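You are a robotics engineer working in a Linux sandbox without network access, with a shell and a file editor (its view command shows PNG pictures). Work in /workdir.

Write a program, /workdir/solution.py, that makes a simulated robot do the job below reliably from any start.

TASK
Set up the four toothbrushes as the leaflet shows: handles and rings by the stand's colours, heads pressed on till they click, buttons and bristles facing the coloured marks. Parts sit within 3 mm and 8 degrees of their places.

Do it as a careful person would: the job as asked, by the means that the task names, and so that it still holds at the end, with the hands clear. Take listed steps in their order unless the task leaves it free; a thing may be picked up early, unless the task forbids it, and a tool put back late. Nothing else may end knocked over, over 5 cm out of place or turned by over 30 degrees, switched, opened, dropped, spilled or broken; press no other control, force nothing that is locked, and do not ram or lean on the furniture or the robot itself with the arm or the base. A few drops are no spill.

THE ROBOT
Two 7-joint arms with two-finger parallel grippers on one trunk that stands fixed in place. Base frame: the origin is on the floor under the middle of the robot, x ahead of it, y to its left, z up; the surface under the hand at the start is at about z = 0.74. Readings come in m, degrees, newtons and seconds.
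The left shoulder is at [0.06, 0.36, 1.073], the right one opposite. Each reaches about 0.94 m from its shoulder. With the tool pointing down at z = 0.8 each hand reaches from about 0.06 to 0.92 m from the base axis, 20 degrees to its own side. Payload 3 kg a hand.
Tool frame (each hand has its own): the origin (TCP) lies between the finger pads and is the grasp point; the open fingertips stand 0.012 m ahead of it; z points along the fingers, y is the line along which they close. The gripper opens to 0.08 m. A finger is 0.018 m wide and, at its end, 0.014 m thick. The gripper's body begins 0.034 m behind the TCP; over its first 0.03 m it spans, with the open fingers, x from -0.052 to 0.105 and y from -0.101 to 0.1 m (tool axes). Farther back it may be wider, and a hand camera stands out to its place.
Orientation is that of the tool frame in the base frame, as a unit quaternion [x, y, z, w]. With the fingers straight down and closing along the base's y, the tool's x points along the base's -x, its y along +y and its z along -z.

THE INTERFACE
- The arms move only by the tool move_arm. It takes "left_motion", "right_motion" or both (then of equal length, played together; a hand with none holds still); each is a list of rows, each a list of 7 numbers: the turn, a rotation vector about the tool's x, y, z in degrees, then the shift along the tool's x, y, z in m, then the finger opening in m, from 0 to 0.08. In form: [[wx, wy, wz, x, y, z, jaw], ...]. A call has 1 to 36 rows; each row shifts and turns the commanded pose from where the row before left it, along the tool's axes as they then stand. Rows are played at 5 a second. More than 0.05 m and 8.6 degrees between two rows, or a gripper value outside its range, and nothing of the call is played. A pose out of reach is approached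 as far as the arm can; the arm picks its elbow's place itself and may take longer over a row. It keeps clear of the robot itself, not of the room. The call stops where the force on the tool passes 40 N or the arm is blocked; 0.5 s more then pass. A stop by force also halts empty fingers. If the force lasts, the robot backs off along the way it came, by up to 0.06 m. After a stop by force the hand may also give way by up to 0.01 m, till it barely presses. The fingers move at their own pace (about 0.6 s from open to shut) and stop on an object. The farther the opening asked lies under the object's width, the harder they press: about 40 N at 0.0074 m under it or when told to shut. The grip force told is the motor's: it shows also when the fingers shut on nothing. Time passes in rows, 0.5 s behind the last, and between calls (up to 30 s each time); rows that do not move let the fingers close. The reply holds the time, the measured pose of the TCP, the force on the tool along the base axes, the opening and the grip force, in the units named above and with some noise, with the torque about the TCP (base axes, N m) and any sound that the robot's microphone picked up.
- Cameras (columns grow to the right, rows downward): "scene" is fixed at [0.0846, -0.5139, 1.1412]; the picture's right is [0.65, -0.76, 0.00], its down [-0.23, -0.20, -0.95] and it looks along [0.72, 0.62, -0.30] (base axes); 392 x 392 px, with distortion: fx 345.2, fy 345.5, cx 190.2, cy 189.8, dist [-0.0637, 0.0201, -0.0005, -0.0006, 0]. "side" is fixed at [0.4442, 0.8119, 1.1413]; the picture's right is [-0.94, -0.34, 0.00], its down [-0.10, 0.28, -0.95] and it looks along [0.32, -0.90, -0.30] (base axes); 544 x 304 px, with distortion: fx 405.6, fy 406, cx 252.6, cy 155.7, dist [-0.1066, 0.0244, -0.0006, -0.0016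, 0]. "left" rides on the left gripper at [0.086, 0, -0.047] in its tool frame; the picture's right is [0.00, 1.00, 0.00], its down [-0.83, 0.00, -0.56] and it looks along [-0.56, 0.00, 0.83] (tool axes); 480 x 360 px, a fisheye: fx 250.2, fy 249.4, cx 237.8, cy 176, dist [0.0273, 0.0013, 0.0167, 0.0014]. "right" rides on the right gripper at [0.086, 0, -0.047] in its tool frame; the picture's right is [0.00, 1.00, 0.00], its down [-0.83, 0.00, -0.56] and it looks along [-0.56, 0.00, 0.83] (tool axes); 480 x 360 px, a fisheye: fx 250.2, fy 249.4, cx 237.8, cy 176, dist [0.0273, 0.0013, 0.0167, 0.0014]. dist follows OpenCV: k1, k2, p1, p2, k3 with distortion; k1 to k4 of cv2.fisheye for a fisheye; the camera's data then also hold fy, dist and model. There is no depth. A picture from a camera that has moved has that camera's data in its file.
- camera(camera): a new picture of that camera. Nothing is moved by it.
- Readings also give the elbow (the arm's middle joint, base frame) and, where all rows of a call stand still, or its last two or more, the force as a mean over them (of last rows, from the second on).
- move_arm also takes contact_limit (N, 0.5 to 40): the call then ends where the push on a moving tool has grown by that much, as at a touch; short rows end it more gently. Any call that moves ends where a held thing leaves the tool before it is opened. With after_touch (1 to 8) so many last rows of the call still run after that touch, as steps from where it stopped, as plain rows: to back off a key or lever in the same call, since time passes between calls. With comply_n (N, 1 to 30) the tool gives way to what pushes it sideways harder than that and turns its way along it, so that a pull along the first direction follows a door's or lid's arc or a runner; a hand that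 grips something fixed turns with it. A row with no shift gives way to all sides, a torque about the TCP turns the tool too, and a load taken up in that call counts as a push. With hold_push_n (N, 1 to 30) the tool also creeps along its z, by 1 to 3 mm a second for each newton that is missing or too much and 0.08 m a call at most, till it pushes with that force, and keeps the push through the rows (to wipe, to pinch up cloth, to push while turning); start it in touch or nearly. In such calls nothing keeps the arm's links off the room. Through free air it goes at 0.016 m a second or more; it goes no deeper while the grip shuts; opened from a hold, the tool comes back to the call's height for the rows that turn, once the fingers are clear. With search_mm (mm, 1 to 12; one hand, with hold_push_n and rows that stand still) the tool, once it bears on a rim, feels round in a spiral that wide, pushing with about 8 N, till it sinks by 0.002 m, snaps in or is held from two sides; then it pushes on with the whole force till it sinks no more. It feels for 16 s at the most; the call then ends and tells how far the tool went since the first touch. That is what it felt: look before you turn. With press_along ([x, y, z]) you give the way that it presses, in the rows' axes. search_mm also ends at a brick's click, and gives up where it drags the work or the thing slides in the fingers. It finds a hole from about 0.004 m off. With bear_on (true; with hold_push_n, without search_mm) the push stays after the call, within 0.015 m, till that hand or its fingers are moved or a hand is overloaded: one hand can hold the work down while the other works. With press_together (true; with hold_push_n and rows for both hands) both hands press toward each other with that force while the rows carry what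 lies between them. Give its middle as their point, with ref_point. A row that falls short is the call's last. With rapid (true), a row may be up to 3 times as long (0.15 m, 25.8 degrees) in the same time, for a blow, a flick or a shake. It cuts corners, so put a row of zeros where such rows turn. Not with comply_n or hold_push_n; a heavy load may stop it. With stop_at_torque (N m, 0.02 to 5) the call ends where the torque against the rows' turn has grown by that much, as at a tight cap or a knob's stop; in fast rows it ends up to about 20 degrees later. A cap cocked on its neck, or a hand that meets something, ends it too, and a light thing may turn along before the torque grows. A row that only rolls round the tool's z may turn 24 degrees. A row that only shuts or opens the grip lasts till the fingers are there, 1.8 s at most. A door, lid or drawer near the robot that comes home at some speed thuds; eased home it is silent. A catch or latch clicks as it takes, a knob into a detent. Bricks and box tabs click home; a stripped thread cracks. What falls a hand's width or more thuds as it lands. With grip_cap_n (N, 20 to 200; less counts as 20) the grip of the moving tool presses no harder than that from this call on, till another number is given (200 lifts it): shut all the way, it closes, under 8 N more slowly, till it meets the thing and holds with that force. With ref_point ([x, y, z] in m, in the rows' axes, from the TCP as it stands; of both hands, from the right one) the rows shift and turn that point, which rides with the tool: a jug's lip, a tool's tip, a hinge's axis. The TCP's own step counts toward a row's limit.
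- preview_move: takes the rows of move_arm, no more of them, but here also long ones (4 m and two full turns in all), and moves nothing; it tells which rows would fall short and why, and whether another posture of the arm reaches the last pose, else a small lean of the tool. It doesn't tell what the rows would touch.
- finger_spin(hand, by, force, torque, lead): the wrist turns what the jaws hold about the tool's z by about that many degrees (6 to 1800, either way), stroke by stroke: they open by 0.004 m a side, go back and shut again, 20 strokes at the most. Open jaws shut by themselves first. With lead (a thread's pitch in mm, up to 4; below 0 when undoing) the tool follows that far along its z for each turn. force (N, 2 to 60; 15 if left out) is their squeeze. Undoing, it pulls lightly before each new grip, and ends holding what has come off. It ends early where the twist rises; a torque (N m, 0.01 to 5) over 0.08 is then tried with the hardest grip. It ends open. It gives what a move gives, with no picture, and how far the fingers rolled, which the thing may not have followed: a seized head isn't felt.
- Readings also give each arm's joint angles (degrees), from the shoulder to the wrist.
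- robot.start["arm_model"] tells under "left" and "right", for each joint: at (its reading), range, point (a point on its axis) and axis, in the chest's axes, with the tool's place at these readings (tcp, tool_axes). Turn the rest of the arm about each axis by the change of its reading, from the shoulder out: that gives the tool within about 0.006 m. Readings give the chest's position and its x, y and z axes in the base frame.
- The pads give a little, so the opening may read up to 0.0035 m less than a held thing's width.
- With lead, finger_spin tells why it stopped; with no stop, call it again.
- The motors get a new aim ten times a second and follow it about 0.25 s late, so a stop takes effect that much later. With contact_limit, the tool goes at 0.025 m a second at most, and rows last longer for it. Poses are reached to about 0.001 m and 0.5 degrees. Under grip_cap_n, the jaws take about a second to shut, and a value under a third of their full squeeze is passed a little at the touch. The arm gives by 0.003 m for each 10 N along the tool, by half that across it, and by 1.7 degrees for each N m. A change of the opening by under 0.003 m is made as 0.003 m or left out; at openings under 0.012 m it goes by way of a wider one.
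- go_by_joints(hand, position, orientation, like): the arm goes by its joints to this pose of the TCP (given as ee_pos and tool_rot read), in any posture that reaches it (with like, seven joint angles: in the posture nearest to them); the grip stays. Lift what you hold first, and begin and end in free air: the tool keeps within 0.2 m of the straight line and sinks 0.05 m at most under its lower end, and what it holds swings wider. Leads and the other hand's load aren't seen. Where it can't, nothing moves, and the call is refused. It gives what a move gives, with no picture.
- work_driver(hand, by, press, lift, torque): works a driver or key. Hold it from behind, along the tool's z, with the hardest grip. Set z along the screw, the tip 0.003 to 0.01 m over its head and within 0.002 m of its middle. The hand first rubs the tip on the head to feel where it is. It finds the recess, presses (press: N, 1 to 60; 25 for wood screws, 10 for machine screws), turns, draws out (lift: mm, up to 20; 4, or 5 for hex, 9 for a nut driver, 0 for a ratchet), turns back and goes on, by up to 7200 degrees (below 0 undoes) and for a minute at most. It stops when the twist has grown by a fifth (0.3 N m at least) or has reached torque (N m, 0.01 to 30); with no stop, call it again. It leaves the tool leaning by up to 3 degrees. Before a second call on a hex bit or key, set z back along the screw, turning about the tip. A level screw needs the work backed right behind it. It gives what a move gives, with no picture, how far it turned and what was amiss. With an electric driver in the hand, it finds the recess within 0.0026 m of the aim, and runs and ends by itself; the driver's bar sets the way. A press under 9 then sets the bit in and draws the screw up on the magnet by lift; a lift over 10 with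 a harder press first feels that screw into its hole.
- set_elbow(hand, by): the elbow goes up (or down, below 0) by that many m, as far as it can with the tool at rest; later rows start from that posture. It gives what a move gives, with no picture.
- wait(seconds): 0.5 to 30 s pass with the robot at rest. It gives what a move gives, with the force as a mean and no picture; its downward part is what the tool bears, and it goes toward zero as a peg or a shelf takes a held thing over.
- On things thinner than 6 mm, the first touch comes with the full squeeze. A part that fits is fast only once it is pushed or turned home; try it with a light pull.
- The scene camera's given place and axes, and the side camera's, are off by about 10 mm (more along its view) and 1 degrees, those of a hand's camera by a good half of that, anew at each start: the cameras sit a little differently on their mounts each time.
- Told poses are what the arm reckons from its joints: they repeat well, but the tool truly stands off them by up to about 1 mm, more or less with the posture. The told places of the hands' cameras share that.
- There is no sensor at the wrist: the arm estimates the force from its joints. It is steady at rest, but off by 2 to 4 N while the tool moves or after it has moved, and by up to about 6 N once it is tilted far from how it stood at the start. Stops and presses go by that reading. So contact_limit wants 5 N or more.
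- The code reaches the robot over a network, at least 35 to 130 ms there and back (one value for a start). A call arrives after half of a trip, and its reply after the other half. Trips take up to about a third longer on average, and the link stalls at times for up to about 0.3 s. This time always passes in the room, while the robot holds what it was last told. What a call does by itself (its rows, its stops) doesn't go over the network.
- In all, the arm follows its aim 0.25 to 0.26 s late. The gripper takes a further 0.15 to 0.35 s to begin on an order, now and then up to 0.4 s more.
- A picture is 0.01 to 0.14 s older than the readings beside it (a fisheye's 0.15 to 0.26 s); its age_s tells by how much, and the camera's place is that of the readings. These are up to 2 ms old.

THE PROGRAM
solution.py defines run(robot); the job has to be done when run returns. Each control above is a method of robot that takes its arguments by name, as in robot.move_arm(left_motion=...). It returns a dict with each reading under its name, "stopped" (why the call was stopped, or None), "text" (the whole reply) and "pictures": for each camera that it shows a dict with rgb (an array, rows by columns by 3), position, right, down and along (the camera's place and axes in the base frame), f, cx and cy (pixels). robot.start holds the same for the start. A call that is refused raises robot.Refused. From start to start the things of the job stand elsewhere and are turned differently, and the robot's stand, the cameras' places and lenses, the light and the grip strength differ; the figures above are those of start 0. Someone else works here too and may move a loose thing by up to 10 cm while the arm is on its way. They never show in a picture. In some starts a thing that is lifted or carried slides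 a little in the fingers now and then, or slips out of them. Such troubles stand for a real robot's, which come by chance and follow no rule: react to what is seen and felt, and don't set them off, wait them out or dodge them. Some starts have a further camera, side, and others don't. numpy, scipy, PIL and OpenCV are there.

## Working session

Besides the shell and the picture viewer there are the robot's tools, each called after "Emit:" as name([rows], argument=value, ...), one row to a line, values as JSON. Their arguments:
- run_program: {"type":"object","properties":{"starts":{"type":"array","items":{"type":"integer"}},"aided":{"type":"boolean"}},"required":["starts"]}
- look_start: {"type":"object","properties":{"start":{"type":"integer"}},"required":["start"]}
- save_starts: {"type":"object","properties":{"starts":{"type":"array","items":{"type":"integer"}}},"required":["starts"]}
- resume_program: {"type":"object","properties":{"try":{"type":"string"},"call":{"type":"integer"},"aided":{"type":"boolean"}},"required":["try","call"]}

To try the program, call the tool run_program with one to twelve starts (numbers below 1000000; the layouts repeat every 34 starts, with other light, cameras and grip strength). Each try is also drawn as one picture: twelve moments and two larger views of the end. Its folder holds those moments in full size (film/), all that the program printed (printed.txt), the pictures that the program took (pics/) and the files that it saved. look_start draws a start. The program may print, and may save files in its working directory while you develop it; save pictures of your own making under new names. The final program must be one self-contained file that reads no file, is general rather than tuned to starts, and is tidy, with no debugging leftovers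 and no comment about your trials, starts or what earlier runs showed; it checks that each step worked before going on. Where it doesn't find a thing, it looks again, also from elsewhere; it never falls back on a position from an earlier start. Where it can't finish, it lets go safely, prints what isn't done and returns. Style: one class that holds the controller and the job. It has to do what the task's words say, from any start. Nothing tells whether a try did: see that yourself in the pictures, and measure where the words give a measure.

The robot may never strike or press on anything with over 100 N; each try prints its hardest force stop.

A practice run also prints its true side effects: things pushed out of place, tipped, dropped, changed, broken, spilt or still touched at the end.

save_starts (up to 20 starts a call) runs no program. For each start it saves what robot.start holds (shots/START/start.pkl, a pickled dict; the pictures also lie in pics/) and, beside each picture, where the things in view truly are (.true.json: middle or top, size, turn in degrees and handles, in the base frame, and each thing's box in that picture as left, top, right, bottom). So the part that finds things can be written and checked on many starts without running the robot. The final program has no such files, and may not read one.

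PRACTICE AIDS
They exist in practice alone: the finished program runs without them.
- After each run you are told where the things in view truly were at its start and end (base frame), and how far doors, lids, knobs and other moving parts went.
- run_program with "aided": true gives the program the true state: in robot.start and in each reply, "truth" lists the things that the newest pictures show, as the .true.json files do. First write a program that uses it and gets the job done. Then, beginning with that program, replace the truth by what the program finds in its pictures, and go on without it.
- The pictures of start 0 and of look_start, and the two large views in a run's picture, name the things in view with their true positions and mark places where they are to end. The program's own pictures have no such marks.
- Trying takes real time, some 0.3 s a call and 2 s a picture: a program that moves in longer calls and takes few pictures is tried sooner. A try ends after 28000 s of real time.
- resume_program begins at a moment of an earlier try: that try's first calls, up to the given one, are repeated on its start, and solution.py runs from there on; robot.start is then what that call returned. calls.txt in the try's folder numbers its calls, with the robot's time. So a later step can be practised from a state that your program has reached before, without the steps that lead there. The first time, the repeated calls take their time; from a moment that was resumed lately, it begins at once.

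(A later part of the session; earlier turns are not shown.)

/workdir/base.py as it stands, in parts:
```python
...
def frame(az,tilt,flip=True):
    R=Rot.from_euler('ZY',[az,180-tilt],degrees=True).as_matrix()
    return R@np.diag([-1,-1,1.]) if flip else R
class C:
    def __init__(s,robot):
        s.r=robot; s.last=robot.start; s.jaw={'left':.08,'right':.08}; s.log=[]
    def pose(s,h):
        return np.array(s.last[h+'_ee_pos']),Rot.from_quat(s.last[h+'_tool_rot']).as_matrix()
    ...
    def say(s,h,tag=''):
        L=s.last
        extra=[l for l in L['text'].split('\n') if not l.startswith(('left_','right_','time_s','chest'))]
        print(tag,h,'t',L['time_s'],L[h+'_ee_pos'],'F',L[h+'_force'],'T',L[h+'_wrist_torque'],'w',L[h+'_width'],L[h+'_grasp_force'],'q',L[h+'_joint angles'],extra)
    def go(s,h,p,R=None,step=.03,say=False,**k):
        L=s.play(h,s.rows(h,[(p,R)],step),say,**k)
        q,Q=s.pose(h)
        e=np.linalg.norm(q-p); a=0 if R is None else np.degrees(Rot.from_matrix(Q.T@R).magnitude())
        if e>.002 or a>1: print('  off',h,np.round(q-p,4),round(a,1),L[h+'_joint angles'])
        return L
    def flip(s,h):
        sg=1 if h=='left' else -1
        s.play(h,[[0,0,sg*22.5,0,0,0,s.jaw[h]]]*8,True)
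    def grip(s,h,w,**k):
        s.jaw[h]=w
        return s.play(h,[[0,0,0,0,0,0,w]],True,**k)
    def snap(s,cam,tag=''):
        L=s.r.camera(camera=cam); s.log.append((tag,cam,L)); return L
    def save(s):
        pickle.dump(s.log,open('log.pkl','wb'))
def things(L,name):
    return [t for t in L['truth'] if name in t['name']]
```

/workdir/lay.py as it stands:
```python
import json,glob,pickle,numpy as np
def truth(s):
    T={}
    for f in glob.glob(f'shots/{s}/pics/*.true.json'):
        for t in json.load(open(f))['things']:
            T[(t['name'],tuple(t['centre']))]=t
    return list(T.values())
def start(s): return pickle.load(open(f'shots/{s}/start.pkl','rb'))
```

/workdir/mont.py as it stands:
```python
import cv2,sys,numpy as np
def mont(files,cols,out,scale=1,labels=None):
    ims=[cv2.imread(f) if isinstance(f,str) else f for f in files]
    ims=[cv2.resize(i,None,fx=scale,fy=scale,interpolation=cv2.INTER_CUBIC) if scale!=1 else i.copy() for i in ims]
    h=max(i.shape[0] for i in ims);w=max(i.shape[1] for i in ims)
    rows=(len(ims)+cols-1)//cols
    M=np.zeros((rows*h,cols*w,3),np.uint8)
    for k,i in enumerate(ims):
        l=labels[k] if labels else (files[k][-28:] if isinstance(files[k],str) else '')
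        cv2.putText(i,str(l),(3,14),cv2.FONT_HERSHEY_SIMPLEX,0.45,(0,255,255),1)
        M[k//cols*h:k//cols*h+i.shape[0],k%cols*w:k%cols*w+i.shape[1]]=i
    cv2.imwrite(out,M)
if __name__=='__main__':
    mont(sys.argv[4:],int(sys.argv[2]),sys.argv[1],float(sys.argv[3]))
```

View /workdir/v/a.png

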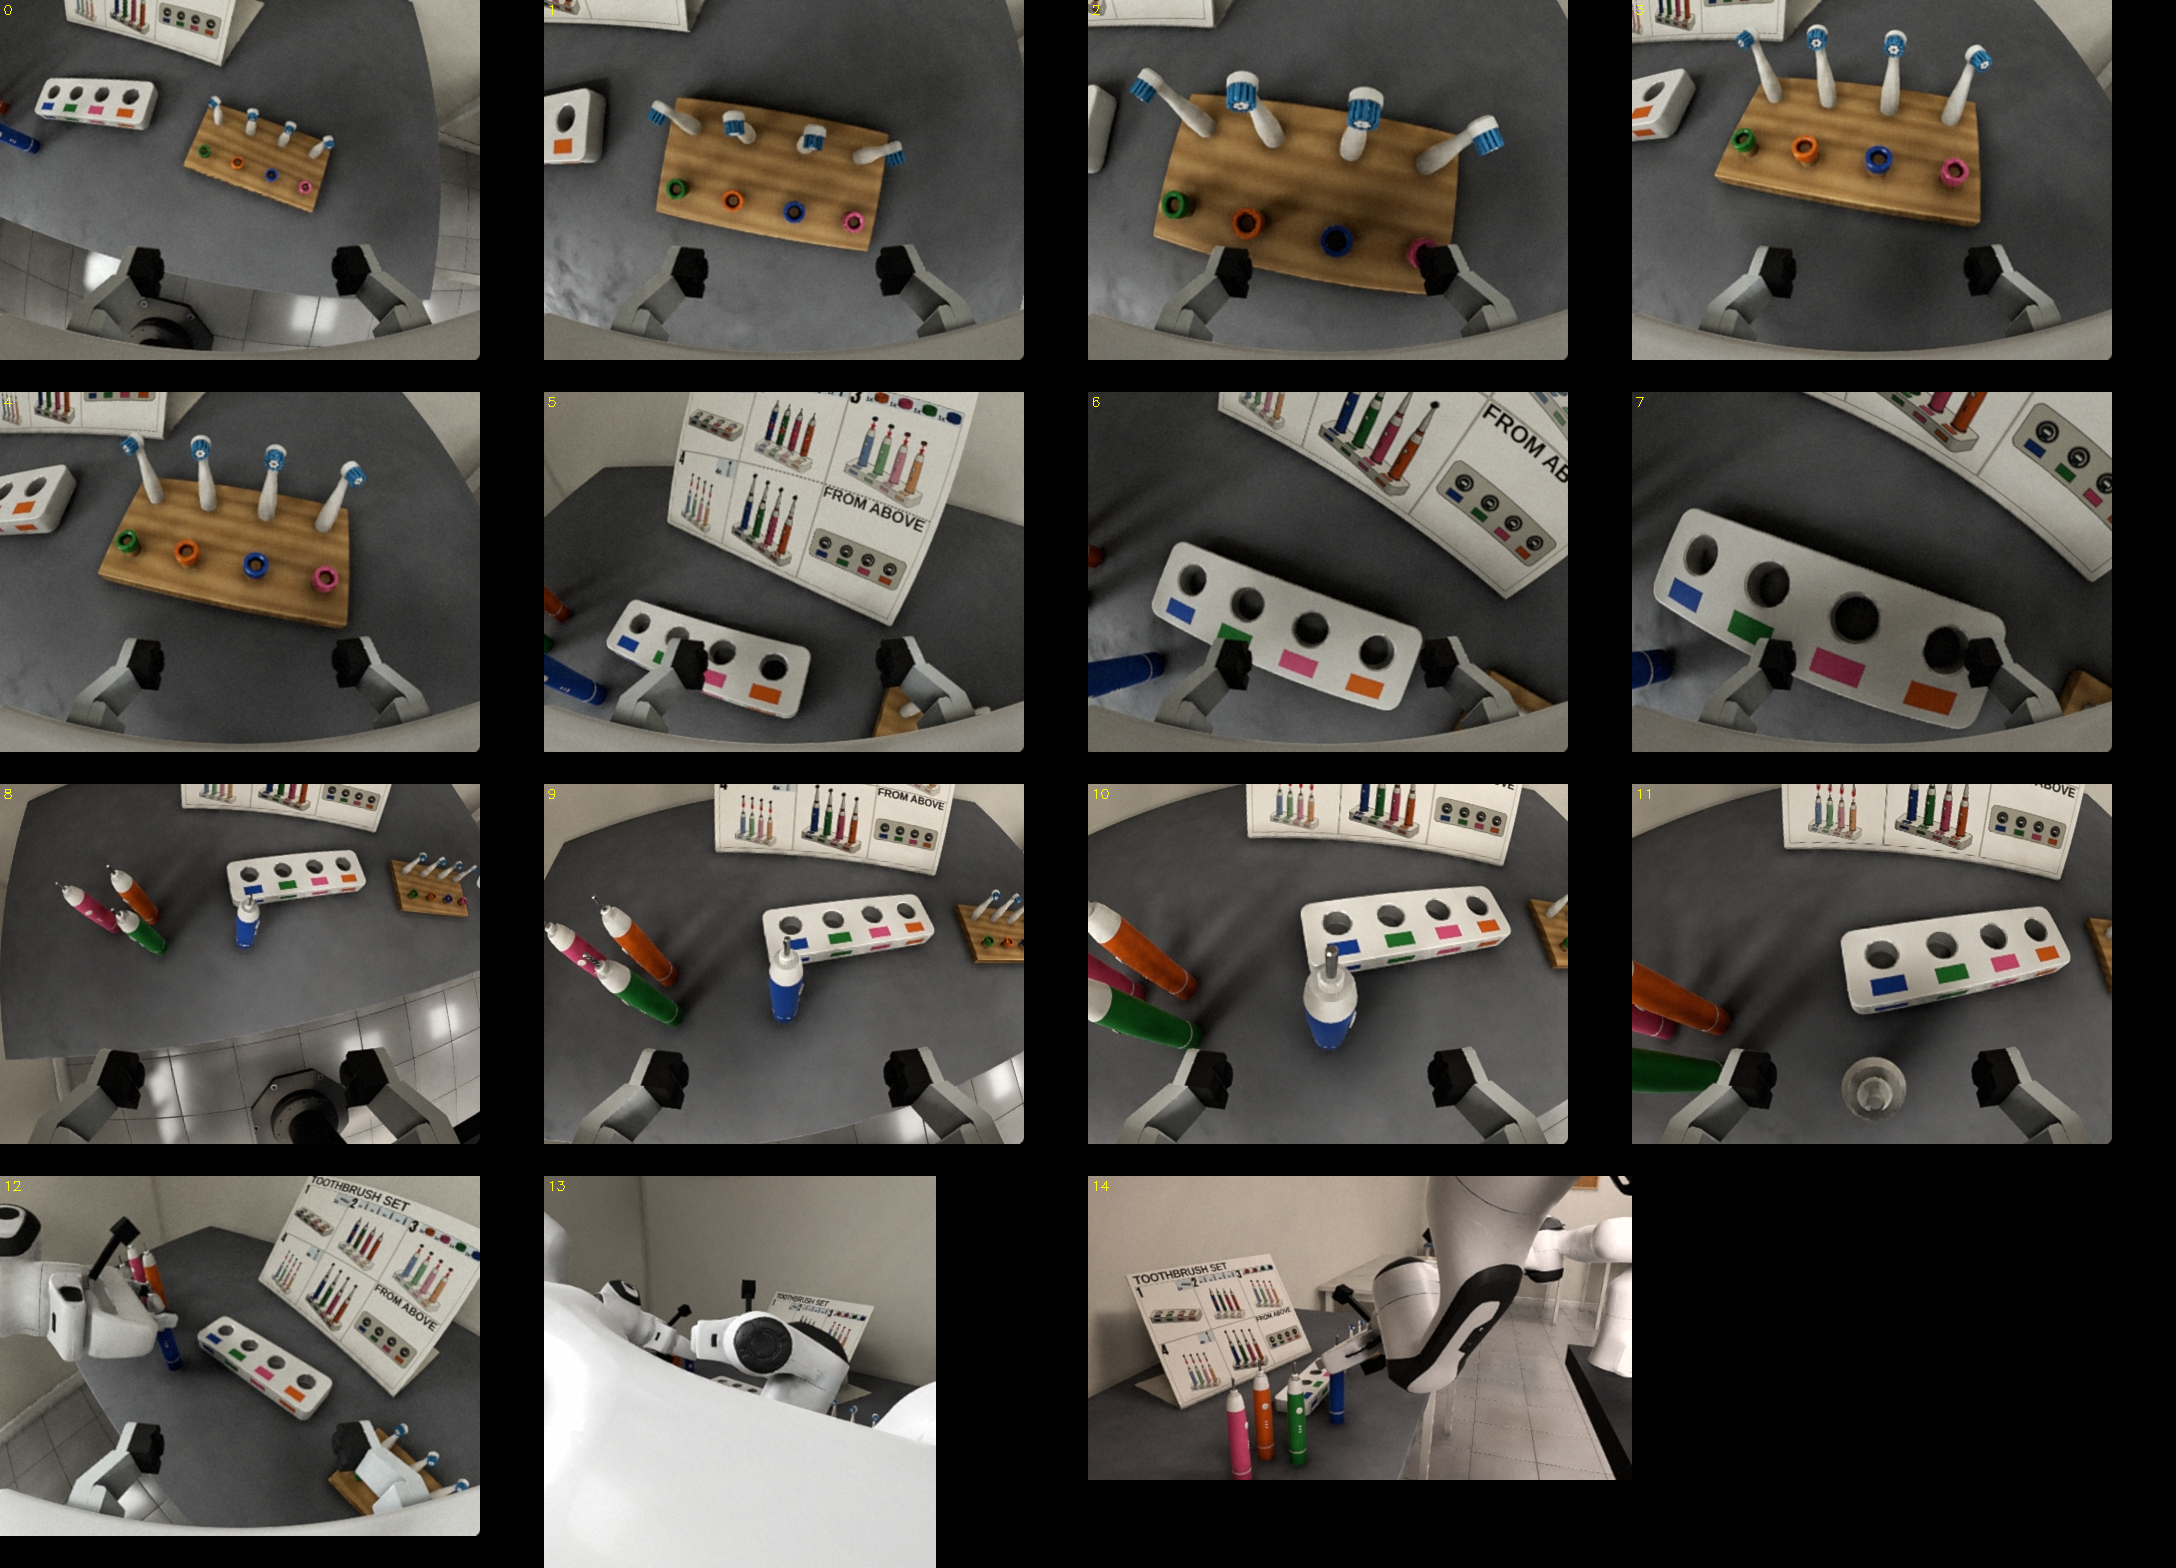

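```bash
cd /workdir; python3 - <<'E'
import pickle,cv2,numpy as np
from mont import mont
L=pickle.load(open('runs/003_start0/log.pkl','rb'))
I=[l['pictures'][c]['rgb'][...,::-1] for t,c,l in L]
def cr(i,x,y,r=50,g=1.4): return cv2.resize(np.clip(I[i][max(0,y-r):y+r,x-r:x+r]*g,0,255).astype(np.uint8),(400,400),interpolation=cv2.INTER_CUBIC)
mont([cr(10,243,205,65),cr(11,242,300,45,2),cr(2,275,120),cr(2,160,222,30,2),cr(3,262,70),cr(3,247,158,25),cr(7,222,225,40,2),cr(14,152,235,55),cr(5,215,125,55),cr(5,355,50,55),cr(5,315,165,55),cr(6,245,50,55)],4,'v/a.png',1,labels=list(range(30)))
E
```

```text
(no output)
```

View /workdir/v/a.png

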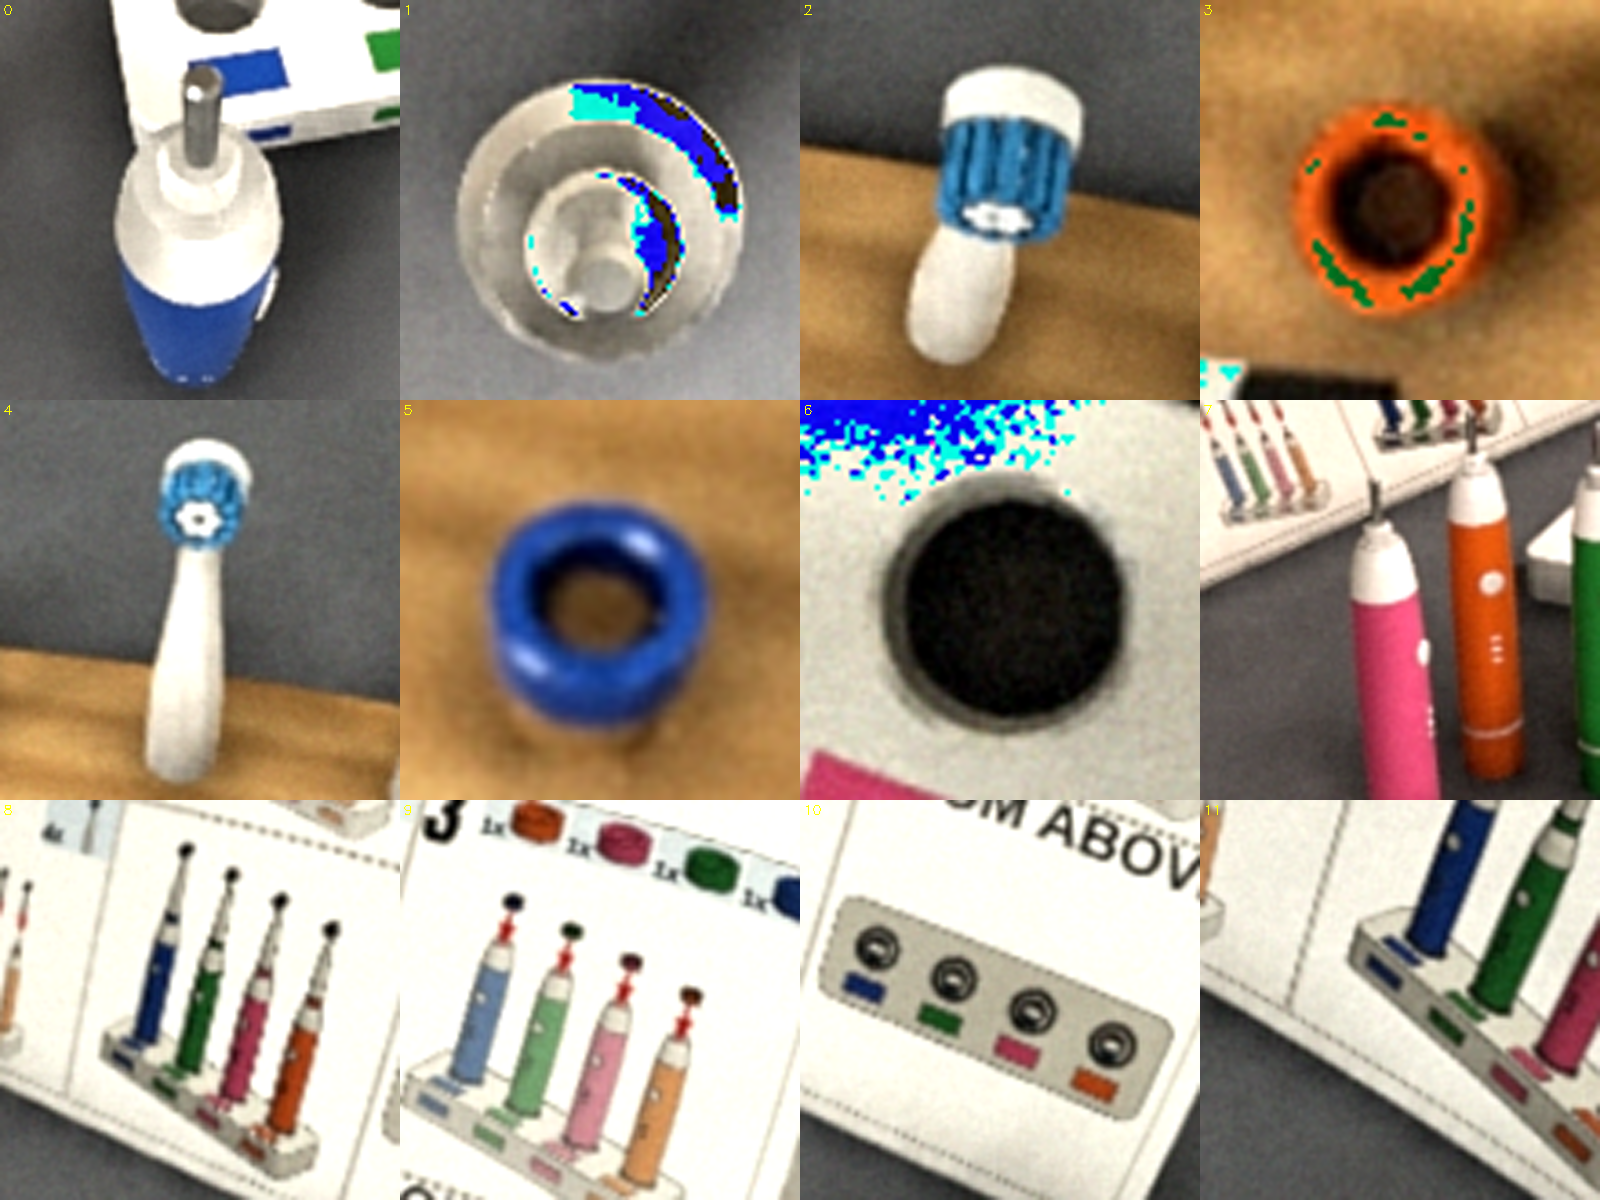

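```bash
cd /workdir; cat > geo.py <<'E'
import numpy as np, cv2
from scipy.spatial.transform import Rotation as Rot
def proj(p,X):
    A=np.array([p['right'],p['down'],p['along']]); c=(np.asarray(X,float)-p['position'])@A.T
    r=np.hypot(c[...,0],c[...,1])+1e-12; th=np.arctan2(r,c[...,2]); k=p['dist']; t2=th*th
    d=th*(1+t2*(k[0]+t2*(k[1]+t2*(k[2]+t2*k[3]))))
    return np.stack([p['cx']+p['f']*d*c[...,0]/r,p['cy']+p['fy']*d*c[...,1]/r],-1)
def ray(p,uv):
    uv=np.asarray(uv,float); x=(uv[...,0]-p['cx'])/p['f']; y=(uv[...,1]-p['cy'])/p['fy']; d=np.hypot(x,y)+1e-12; th=d.copy(); k=p['dist']
    for i in range(12):
        t2=th*th; th=d/(1+t2*(k[0]+t2*(k[1]+t2*(k[2]+t2*k[3]))))
    c=np.stack([np.sin(th)*x/d,np.sin(th)*y/d,np.cos(th)],-1)
    return c@np.array([p['right'],p['down'],p['along']])
def onz(p,uv,z):
    r=ray(p,uv); return p['position']+r*((z-p['position'][2])/r[...,2])[...,None]
def warp(p,X):
    uv=proj(p,X).astype(np.float32); return cv2.remap(p['rgb'],uv[...,0],uv[...,1],cv2.INTER_CUBIC)
def top(p,c,z,w,h,res):
    yy,xx=np.meshgrid(c[1]-np.arange(-w/2,w/2,res),c[0]-np.arange(-h/2,h/2,res))
    return warp(p,np.stack([xx,yy,np.full_like(xx,z)],-1))
E
python3 - <<'E'
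import pickle,cv2,numpy as np
from geo import *
from mont import mont
L=pickle.load(open('runs/003_start0/log.pkl','rb'))
P=[l['pictures'][c] for t,c,l in L]
ims=[]
for i in (6,7,11):
    im=top(P[i],(.778,.05),.77,.28,.11,.0002)[...,::-1].copy()
    for k in range(0,1400,50): cv2.line(im,(k,0),(k,12),(0,255,255))
    for k in range(25,550,50): cv2.line(im,(0,k),(12,k),(0,255,255))
    ims.append(im)
mont(ims,1,'v/a.png',.8,labels=[6,7,11])
E
```

```text
(no output)
```

View /workdir/v/a.png

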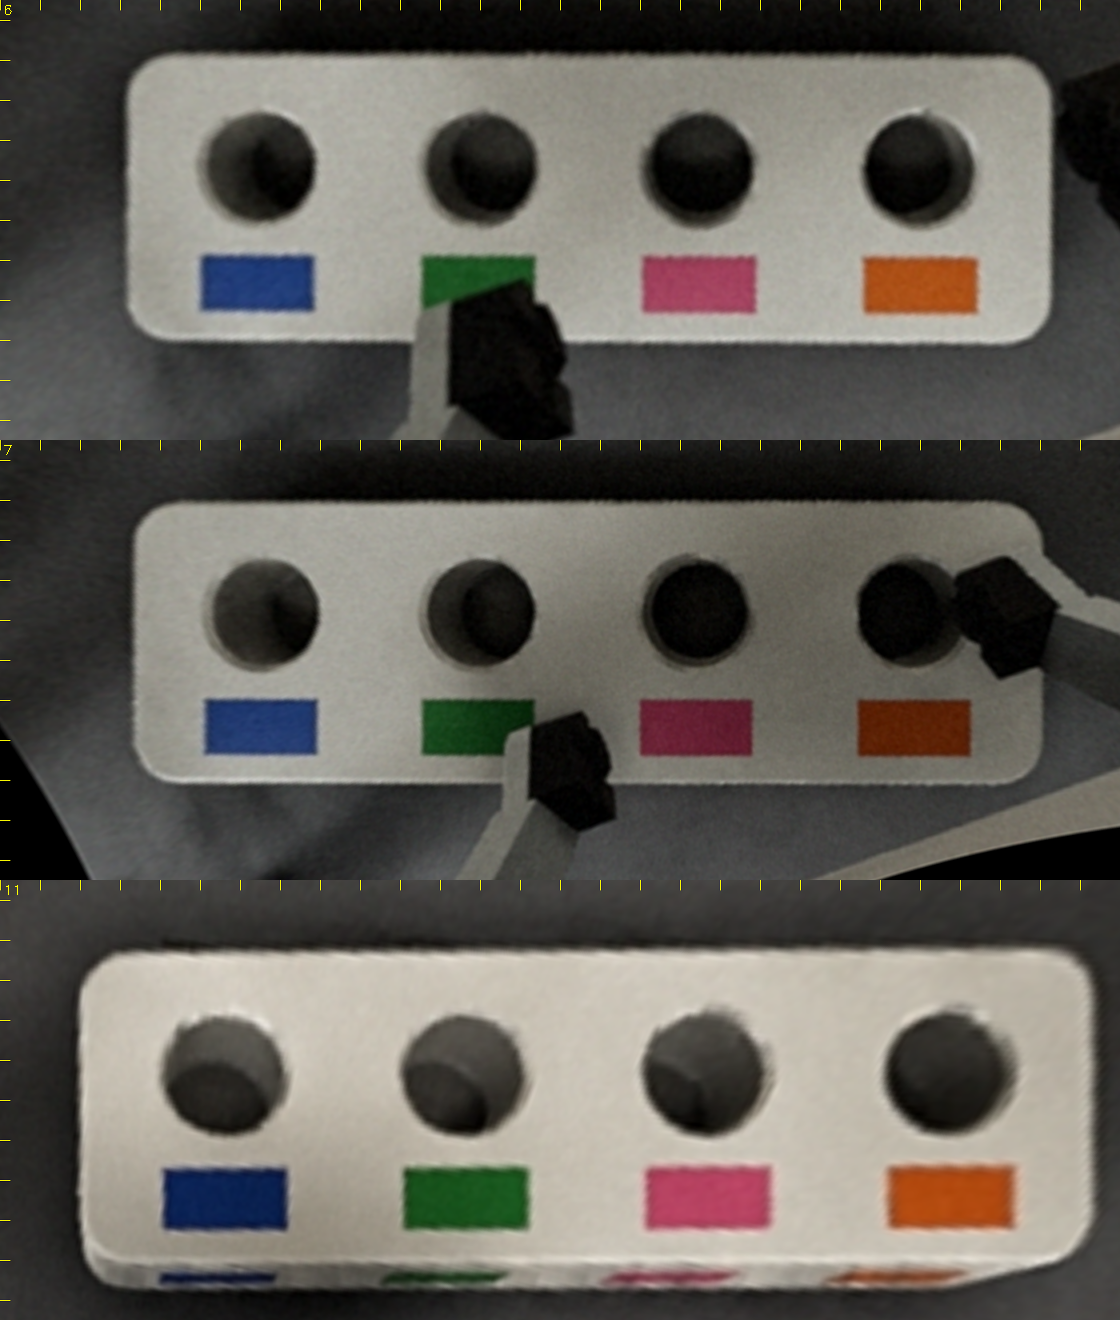

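```bash
cd /workdir; cat > kin.py <<'E'
def skew(a): return np.array([[0,-a[2],a[1]],[a[2],0,-a[0]],[-a[1],a[0],0]])
class Arm:
    def __init__(s,start,h):
        m=start['arm_model'][h]; ch=np.array(start['chest position']); A=np.array(start['chest axes']).T
        s.at=np.radians(m['at']); s.lim=np.radians(m['range']); s.pt=np.array(m['point'])@A.T+ch; s.ax=np.array(m['axis'])@A.T
        s.ax/=np.linalg.norm(s.ax,axis=1)[:,None]
        s.tcp=A@m['tcp']+ch; s.R=A@np.array(m['tool_axes']).T; s.K=[skew(a) for a in s.ax]; s.K2=[k@k for k in s.K]; s.sg=-1 if h=='left' else 1
    def fk(s,q):
        R=np.eye(3); t=np.zeros(3); P=np.zeros((7,3)); A=np.zeros((7,3))
        for i in range(7):
            P[i]=R@s.pt[i]+t; A[i]=R@s.ax[i]; d=q[i]-s.at[i]
            R=R@(np.eye(3)+np.sin(d)*s.K[i]+(1-np.cos(d))*s.K2[i]); t=P[i]-R@s.pt[i]
        return R@s.tcp+t,R@s.R,P,A
    def ik(s,p,R,q0=None,margin=4):
        if q0 is None:
            d=p-s.pt[0]; q0=np.radians([s.sg*np.degrees(np.arctan2(d[1],d[0])),35,0,90,0,35,-180])
        q=q0.copy(); lo=s.lim[:,0]+np.radians(margin); hi=s.lim[:,1]-np.radians(margin); lo[3]=np.radians(28)
        for it in range(80):
            x,Q,P,A=s.fk(q); e=np.r_[p-x,.3*Rot.from_matrix(R@Q.T).as_rotvec()]
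            if np.linalg.norm(e)<1e-4 and it>8: break
            J=np.r_[np.cross(A,x-P).T,.3*A.T]; Ji=J.T@np.linalg.inv(J@J.T+1e-4*np.eye(6))
            g=(q0-q)*np.array([0,0,.2,0,.2,0,.2])*(it<15)
            dq=Ji@e+g-Ji@(J@g); q=np.clip(q+dq*min(1,.3/np.abs(dq).max()),lo,hi)
        return q,np.linalg.norm(e)
E
python3 - <<'E'
exec(open('base.py').read()+open('kin.py').read())
from lay import *
st=start(0);A={h:Arm(st,h) for h in('left','right')}
L=pickle.load(open('runs/003_start0/log.pkl','rb'))
for t,c,l in L[:13:2]:
    x,Q,P,_=A[c].fk(np.radians(l[c+'_joint angles'])); print(c,np.round(x-l[c+'_ee_pos'],4),np.degrees((Rot.from_matrix(Q).inv()*Rot.from_quat(l[c+'_tool_rot'])).magnitude()).round(2))
for t in (0,10,20,30,35,40,45,55):
  o=f't {t}'
  for z in (.77,.87,.90,.96):
    for d in np.arange(.94,.6,-.005):
        q,e=A['right'].ik(np.array([.06+d,-.36,z]),frame(0,t))
        if e<1e-3: break
    o+=f' | z{z} d{d:.3f} q6 {np.degrees(q[5]):.0f}'
  o+='  near q6:'+' '.join(f"{np.degrees(A['right'].ik(np.array([.06+d,-.36,.77]),frame(0,t))[0][5]):.0f}" for d in(.55,.65,.75))
  print(o)
E
```

```text
Traceback (most recent call last):
  File "<stdin>", line 6, in <module>
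KeyError: 'right_joint angles'
```

```bash
cd /workdir; python3 - <<'E'
exec(open('base.py').read()+open('kin.py').read())
from lay import *
st=start(0);A={h:Arm(st,h) for h in('left','right')}
L=pickle.load(open('runs/003_start0/log.pkl','rb'))
print(L[0][2].keys(),L[0][2]['text'],L[0][2]['pictures']['right'].keys())
for t in (0,10,20,30,35,40,45,55):
  o=f't {t}'
  for z in (.77,.87,.90,.96):
    for d in np.arange(.94,.6,-.005):
        q,e=A['right'].ik(np.array([.06+d,-.36,z]),frame(0,t))
        if e<1e-3: break
    o+=f' | z{z} d{d:.3f} q6 {np.degrees(q[5]):.0f}'
  o+='  near q6:'+' '.join(f"{np.degrees(A['right'].ik(np.array([.06+d,-.36,.77]),frame(0,t))[0][5]):.0f}" for d in(.55,.65,.75))
  print(o)
x,Q,P,_=A['left'].fk(np.radians([135.3, -52.7, -117.8, 121.5, -152.8, 40.3, -63.9]));print(x,[0.6808, 0.1639, 0.8793])
x,Q,P,_=A['right'].fk(np.radians([16.6, 58.5, 6.1, 76.5, -93.2, 3.6, -90.7]));print(x,[0.7696, 0.0006, 0.8112])
E
```

```text
dict_keys(['stopped', 'text', 'taken', 'truth', 'pictures']) taken dict_keys(['position', 'right', 'down', 'along', 'f', 'cx', 'cy', 'fy', 'dist', 'model', 'age_s', 'rgb'])
t 0 | z0.77 d0.800 q6 67 | z0.87 d0.805 q6 74 | z0.9 d0.805 q6 77 | z0.96 d0.800 q6 82  near q6:23 34 50
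t 10 | z0.77 d0.830 q6 54 | z0.87 d0.840 q6 63 | z0.9 d0.840 q6 65 | z0.96 d0.835 q6 69  near q6:7 19 33
t 20 | z0.77 d0.855 q6 41 | z0.87 d0.870 q6 51 | z0.9 d0.870 q6 53 | z0.96 d0.870 q6 59  near q6:-9 3 16
t 30 | z0.77 d0.875 q6 29 | z0.87 d0.895 q6 40 | z0.9 d0.895 q6 40 | z0.96 d0.895 q6 44  near q6:-25 -13 1
t 35 | z0.77 d0.885 q6 25 | z0.87 d0.905 q6 35 | z0.9 d0.905 q6 34 | z0.96 d0.910 q6 42  near q6:-29 -20 -7
t 40 | z0.77 d0.890 q6 19 | z0.87 d0.910 q6 25 | z0.9 d0.915 q6 29 | z0.96 d0.915 q6 31  near q6:-29 -28 -14
t 45 | z0.77 d0.890 q6 10 | z0.87 d0.915 q6 19 | z0.9 d0.920 q6 21 | z0.96 d0.925 q6 26  near q6:-29 -29 -21
t 55 | z0.77 d0.890 q6 -2 | z0.87 d0.920 q6 6 | z0.9 d0.925 q6 8 | z0.96 d0.935 q6 14  near q6:-29 -29 -29
[0.6813027  0.16415034 0.87932593] [0.6808, 0.1639, 0.8793]
[7.69949022e-01 5.35442086e-04 8.11653592e-01] [0.7696, 0.0006, 0.8112]
```

```bash
cd /workdir; python3 - <<'E'
s=open('base.py').read()
s=s.replace("""        L=s.r.camera(camera=cam); s.log.append((tag,cam,L)); return L""","""        s.last=s.r.wait(seconds=.5)
        L=s.r.camera(camera=cam); s.log.append((tag,cam,{**s.last,**L})); return L
    def tr(s,name,cam='scene'):
        for t in things(s.snap(cam,'truth'),name): print('   TRUE',t['name'],t['centre'],t['yaw'],t['tilt'],t['foot_top_z'])
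    def jump(s,h,p,R,q0=None):
        q,e=s.arm[h].ik(np.array(p,float),R,q0)
        try: s.last=s.r.go_by_joints(hand=h,position=[float(v) for v in p],orientation=Rot.from_matrix(R).as_quat().tolist(),like=np.degrees(q).tolist())
        except s.r.Refused as x: print('refused',x)
        s.say(h,'jump like %s e %.4f'%(np.degrees(q).round(0).tolist(),e))""")
s=s.replace("s.log=[]","s.log=[]; s.arm={h:Arm(robot.start,h) for h in s.jaw}")
s=s.replace("""if not l.startswith(('left_','right_','time_s','chest'))]""","""if not l.startswith(('left_','right_','time_s','chest')) and 'joints allow' not in l]""")
s=s.replace("""print(tag,h,'t',L['time_s'],L[h+'_ee_pos'],'F',L[h+'_force'],'T',L[h+'_wrist_torque'],'w',L[h+'_width'],L[h+'_grasp_force'],'q',L[h+'_joint angles'],extra)""","""print(tag,h[0],L['time_s'],L[h+'_ee_pos'],'F',L[h+'_force'],'w',L[h+'_width'],L[h+'_grasp_force'],'q',[round(v) for v in L[h+'_joint angles']],extra or '')""")
open('base.py','w').write(s)
E
cat > e2.py <<'E'
def run(robot):
    c=C(robot); V=np.array
    h='left'
    c.go(h,[.55,.27,1.08]);c.go('right',[.6,-.3,1.05]);c.flip(h);c.flip('right')
    for p,a,t in (([.74,.1,1.03],-20,30),([.72,.05,1.0],-10,50),([.76,.0,1.0],-45,20),([.75,.12,1.03],-40,50)):
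        c.jump(h,p,frame(a,t));c.snap(h,'cal')
    R=frame(-20,30); H=V([.681,.164,0]); W=V([.786,.137,0]); Z=V([0,0,1.])
    c.jump(h,H+Z*.99,R);c.snap(h)
    c.grip(h,.05)
    c.go(h,H+Z*.93,R,say=True);c.snap(h)
    c.go(h,H+Z*.878,R,say=True,contact_limit=8);c.snap(h)
    c.grip(h,0.015);c.snap(h,'held')
    c.go(h,H+Z*.93,R,say=True);c.tr('blue tooth',h)
    c.go(h,W+Z*.93,R,say=True);c.tr('blue tooth',h)
    c.go(h,W+Z*.87,R,say=True,contact_limit=8);c.tr('blue tooth',h)
    c.grip(h,.04);c.tr('blue tooth',h)
    p,_=c.pose(h)
    for k in range(2):
        c.go(h,p,frame(0,30),say=True);c.grip(h,.015);c.go(h,p,frame(-28.5,30),say=True);c.grip(h,.04);c.tr('blue tooth',h)
    c.go(h,p+Z*.1,frame(-20,30),say=True);c.tr('blue tooth',h)
    c.go(h,[.6,.35,1.05],frame(0,20),say=True)
    h='right'
    for p,a,t in (([.72,-.05,1.03],20,30),([.72,-.05,.95],10,50),([.76,.0,1.0],45,20),([.70,-.1,.97],40,55)):
        c.jump(h,p,frame(a,t));c.snap(h,'cal')
    R=frame(0,35);G=V([.695,-.275,0])
    c.grip(h,.035)
    c.jump(h,G+Z*.95,R);c.snap(h)
    c.go(h,G+Z*.85,R,say=True);c.snap(h)
    c.go(h,G+Z*.80,R,say=True);c.snap(h)
    c.go(h,G+Z*.772,R,say=True,contact_limit=8);c.snap(h)
    c.grip(h,0.012);c.tr('blue mark',h)
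    c.go(h,G+Z*.80,R,say=True);c.tr('blue mark',h)
    c.go(h,G+Z*.97,R,say=True)
    R=frame(30,35)
    c.go(h,W+Z*.97,R,say=True);c.tr('blue',h)
    c.save()
E
cat base.py kin.py e2.py > solution.py
```

```text
(no output)
```

Emit:
run_program(starts=[0], aided=true)

```text
start 0: the program ran to its end; ended at 95 s after 92 calls; force stops 0; side effects: tb ring blue is still touched; picture: runs/004_start0/film.png
truly, at the start (base frame, m): blue toothbrush handle middle [0.681, 0.164, 0.828], turned -33.0 degrees; blue marker ring middle [0.695, -0.275, 0.768], turned -100.0 degrees; green toothbrush handle middle [0.697, 0.306, 0.828], turned -131.0 degrees; green marker ring middle [0.713, -0.177, 0.768], turned -100.0 degrees; pink toothbrush handle middle [0.753, 0.385, 0.828], turned -74.0 degrees; pink marker ring middle [0.686, -0.324, 0.768], turned -100.0 degrees; orange toothbrush handle middle [0.754, 0.312, 0.828], turned -130.0 degrees; orange marker ring middle [0.704, -0.226, 0.768], turned -100.0 degrees; brush head middle [0.767, -0.186, 0.79], turned -120.0 degrees; brush head middle [0.758, -0.236, 0.79], turned -85.0 degrees; brush head middle [0.749, -0.285, 0.79], turned -100.0 degrees; brush head middle [0.74, -0.335, 0.79], turned -70.0 degrees; brush head board middle [0.727, -0.255, 0.754], turned -100.0 degrees; toothbrush charging stand middle [0.778, 0.05, 0.755], turned -90.0 degrees
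truly, at the end (base frame, m): blue toothbrush handle middle [0.786, 0.136, 0.836], turned -90.0 degrees; blue marker ring middle [0.786, 0.136, 0.965], turned -71.0 degrees; green toothbrush handle middle [0.697, 0.306, 0.828], turned -131.0 degrees; green marker ring middle [0.713, -0.177, 0.768], turned -100.0 degrees; pink toothbrush handle middle [0.753, 0.385, 0.828], turned -74.0 degrees; pink marker ring middle [0.686, -0.324, 0.768], turned -100.0 degrees; orange toothbrush handle middle [0.754, 0.312, 0.828], turned -130.0 degrees; orange marker ring middle [0.704, -0.226, 0.768], turned -100.0 degrees; brush head middle [0.767, -0.186, 0.79], turned -120.0 degrees; brush head middle [0.758, -0.236, 0.79], turned -85.0 degrees; brush head middle [0.749, -0.285, 0.79], turned -100.0 degrees; brush head middle [0.74, -0.335, 0.79], turned -70.0 degrees; toothbrush charging stand middle [0.778, 0.05, 0.755], turned -90.0 degrees; leaflet middle [1.028, 0.008, 0.873], turned -106.0 degrees
14, -155] 
 l 52.8 [0.7861, 0.1371, 0.8861] F [0.0, 0.4, -0.5] w 0.0243 35.7 q [4, 42, 14, 99, -4, 12, -193] 
 l 53.8 [0.786, 0.137, 0.8859] F [0.0, 0.2, -1.7] w 0.0403 0.0 q [4, 42, 14, 99, -4, 12, -193] 
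   TRUE blue toothbrush handle [0.786, 0.136, 0.836] -90.0 0 [0.748, 0.923]
 l 56.4 [0.7855, 0.1359, 0.9854] F [0.7, 0.6, -1.3] w 0.0403 0.0 q [10, 31, 8, 99, -6, 20, -180] 
   TRUE blue toothbrush handle [0.786, 0.136, 0.836] -90.0 0 [0.748, 0.923]
 l 60.3 [0.599, 0.3492, 1.049] F [1.6, 0.6, -0.3] w 0.0403 0.0 q [-2, -8, 3, 138, 0, 30, -179] 
jump like [30.0, 22.0, -5.0, 106.0, -2.0, 23.0, -172.0] e 0.0000 r 61.9 [0.72, -0.0498, 1.0298] F [-0.9, -2.4, -2.5] w 0.08 0.1 q [31, 22, -6, 106, -1, 22, -173] 
jump like [57.0, 37.0, -31.0, 114.0, 17.0, -13.0, -169.0] e 0.0000 r 64.6 [0.7199, -0.0501, 0.9496] F [-1.2, -1.4, -1.5] w 0.08 0.1 q [57, 37, -31, 114, 15, -13, -167] 
jump like [19.0, 38.0, 9.0, 80.0, 1.0, 43.0, -200.0] e 0.0000 r 67.8 [0.7605, -0.0, 0.9998] F [-1.2, -1.9, -1.6] w 0.08 0.1 q [18, 38, 11, 80, -1, 43, -199] 
jump like [-19.0, 34.0, 37.0, 123.0, -25.0, -21.0, -188.0] e 0.0000 r 71.2 [0.7, -0.1001, 0.9704] F [-0.3, -2.2, -3.6] w 0.08 0.0 q [-19, 34, 38, 123, -26, -20, -188] 
 r 73.7 [0.7002, -0.1, 0.9701] F [-0.5, -2.3, -3.6] w 0.0352 0.1 q [-19, 34, 38, 122, -26, -20, -188] 
jump like [28.0, 19.0, -20.0, 130.0, 2.0, -2.0, -171.0] e 0.0000 r 76.0 [0.6953, -0.2754, 0.9506] F [-1.5, -0.4, -3.1] w 0.0352 0.1 q [27, 19, -19, 130, 1, -2, -170] 
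 r 78.5 [0.6944, -0.2743, 0.8501] F [1.2, -1.1, -1.8] w 0.0352 0.0 q [22, 32, -14, 127, -1, -13, -167] 
 r 80.6 [0.6953, -0.2751, 0.8007] F [-2.2, -1.4, 0.4] w 0.0352 0.1 q [21, 40, -13, 124, -2, -18, -165] 
 r 83.4 [0.6951, -0.2753, 0.7724] F [-1.1, -1.0, -1.1] w 0.0352 0.1 q [20, 44, -12, 122, -2, -20, -164] 
 r 85.6 [0.695, -0.2753, 0.7724] F [-1.0, -1.0, -1.2] w 0.0163 23.2 q [20, 44, -12, 122, -2, -20, -164] 
   TRUE blue marker ring [0.695, -0.275, 0.768] -101.0 0 [0.764, 0.772]
 r 87.5 [0.6948, -0.2746, 0.7994] F [-2.3, -2.7, -2.0] w 0.0163 24.0 q [20, 40, -13, 124, -3, -18, -164] 
   TRUE blue marker ring [0.695, -0.275, 0.795] -101.0 0 [0.791, 0.799]
 r 90.3 [0.6949, -0.2752, 0.9701] F [-1.1, -1.3, -2.5] w 0.0163 22.7 q [27, 16, -20, 130, -3, 1, -167] 
 r 94.0 [0.7862, 0.1359, 0.9698] F [-2.0, -2.1, -1.7] w 0.0163 23.5 q [35, 56, -1, 61, -4, 29, -172] 
   TRUE blue toothbrush handle [0.786, 0.136, 0.836] -90.0 0 [0.748, 0.923]
   TRUE blue marker ring [0.786, 0.136, 0.965] -71.0 0 [0.961, 0.969]
```

```bash
cd /workdir; head -28 runs/004_start0/printed.txt | cut -c1-250; python3 - <<'E'
import pickle,glob
from mont import mont
L=pickle.load(open('runs/004_start0/log.pkl','rb'))
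print(len(L))
I=[l['pictures'][c]['rgb'][...,::-1] for t,c,l in L]
k=[0,4,5,7,9,10,13,18,20,21,22,24]
mont([I[i] for i in k],4,'v/a.png',1,labels=k)
E
```

```text
 l 4.8 [0.5502, 0.2697, 1.0796] F [0.3, 1.2, 0.7] w 0.08 0.1 q [18, -9, -7, 127, -2, 61, -169] 
 r 7.0 [0.5995, -0.2993, 1.0496] F [0.3, -1.1, 0.0] w 0.08 0.0 q [5, 0, 2, 121, 0, 58, -174] 
jump like [22.0, 22.0, -1.0, 106.0, -0.0, 22.0, -179.0] e 0.0000 l 8.8 [0.7398, 0.1, 1.0299] F [-0.2, 0.3, 0.1] w 0.08 0.1 q [21, 22, 0, 106, -1, 22, -178] 
jump like [62.0, 32.0, -37.0, 115.0, 14.0, -8.0, -167.0] e 0.0000 l 11.8 [0.7194, 0.0501, 0.9998] F [1.6, 1.1, -3.2] w 0.08 0.1 q [62, 32, -38, 115, 9, -8, -162] 
jump like [19.0, 38.0, 9.0, 80.0, 1.0, 43.0, -200.0] e 0.0000 l 15.1 [0.7599, 0.0003, 0.9997] F [0.4, 0.2, -0.1] w 0.08 0.0 q [18, 38, 11, 80, -1, 43, -199] 
jump like [-29.0, 34.0, 50.0, 114.0, -14.0, -2.0, -201.0] e 0.0000 l 18.3 [0.7501, 0.1204, 1.0298] F [1.4, -0.2, -1.3] w 0.08 0.1 q [-29, 34, 50, 114, -15, -2, -199] 
jump like [14.0, 14.0, 4.0, 125.0, 2.0, 11.0, -185.0] e 0.0000 l 21.4 [0.6808, 0.164, 0.99] F [1.5, -0.3, -0.3] w 0.08 0.0 q [13, 14, 5, 125, 2, 11, -184] 
 l 23.7 [0.6808, 0.1639, 0.9896] F [1.3, -0.3, -0.2] w 0.05 0.1 q [13, 14, 5, 125, 2, 11, -184] 
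 l 24.9 [0.6815, 0.1644, 0.9307] F [1.2, -0.5, -2.4] w 0.05 0.0 q [12, 21, 5, 125, 0, 4, -184] 
 l 28.7 [0.6808, 0.1635, 0.8781] F [0.8, 0.0, -0.8] w 0.05 0.1 q [13, 28, 4, 125, -1, -2, -182] 
 l 31.0 [0.6807, 0.1638, 0.8779] F [0.5, -0.2, -0.6] w 0.0243 36.9 q [14, 28, 4, 124, -2, -2, -182] 
 l 33.0 [0.681, 0.1651, 0.9296] F [0.9, 0.3, -3.4] w 0.0243 36.9 q [14, 21, 4, 125, 1, 4, -184] 
   TRUE blue toothbrush handle [0.681, 0.164, 0.88] -33.0 0 [0.792, 0.967]
 l 35.5 [0.7861, 0.1366, 0.9299] F [1.6, 0.0, -1.5] w 0.0243 37.0 q [14, 36, 3, 100, 1, 14, -184] 
   TRUE blue toothbrush handle [0.787, 0.136, 0.879] -33.0 1 [0.791, 0.967]
 l 39.5 [0.7866, 0.1371, 0.8858] F [0.5, 0.6, -1.0] w 0.0243 37.9 q [14, 41, 3, 99, -1, 10, -184] ["stopped in row 2 (left hand): the force on the tool changed by as much as was asked; the commanded pose now lies on the row's line, as far along as th
  off left [0.0006 0.0001 0.0158] 0.4 [14.1, 40.6, 3.2, 99.1, -0.7, 10.2, -183.5]
   TRUE blue toothbrush handle [0.787, 0.137, 0.836] -33.0 0 [0.748, 0.923]
 l 41.7 [0.7861, 0.1366, 0.8859] F [1.0, 0.0, 0.3] w 0.0403 0.0 q [14, 41, 4, 99, -1, 10, -184] 
   TRUE blue toothbrush handle [0.786, 0.136, 0.836] -33.0 0 [0.748, 0.923]
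 l 44.1 [0.786, 0.1368, 0.8852] F [1.3, 0.6, -1.6] w 0.0403 0.0 q [32, 42, -16, 98, -1, 13, -157] 
 l 45.3 [0.7861, 0.1372, 0.8852] F [1.4, 0.8, -1.8] w 0.0245 36.4 q [32, 42, -16, 98, -1, 13, -157] 
 l 46.8 [0.7857, 0.1366, 0.8861] F [1.3, -0.2, 0.5] w 0.0245 35.9 q [5, 41, 13, 99, -3, 12, -193] 
 l 47.8 [0.7858, 0.1365, 0.8864] F [1.2, -0.9, 0.4] w 0.0405 0.0 q [5, 41, 13, 99, -3, 12, -193] 
   TRUE blue toothbrush handle [0.786, 0.136, 0.836] -62.0 0 [0.748, 0.923]
 l 50.3 [0.7861, 0.1364, 0.8858] F [0.8, 0.2, -0.4] w 0.0405 0.0 q [30, 42, -14, 98, -4, 14, -155] 
 l 51.5 [0.7865, 0.1367, 0.8861] F [1.3, 0.0, -1.4] w 0.0243 35.8 q [30, 42, -14, 98, -4, 14, -155] 
 l 52.8 [0.7861, 0.1371, 0.8861] F [0.0, 0.4, -0.5] w 0.0243 35.7 q [4, 42, 14, 99, -4, 12, -193] 
26
```

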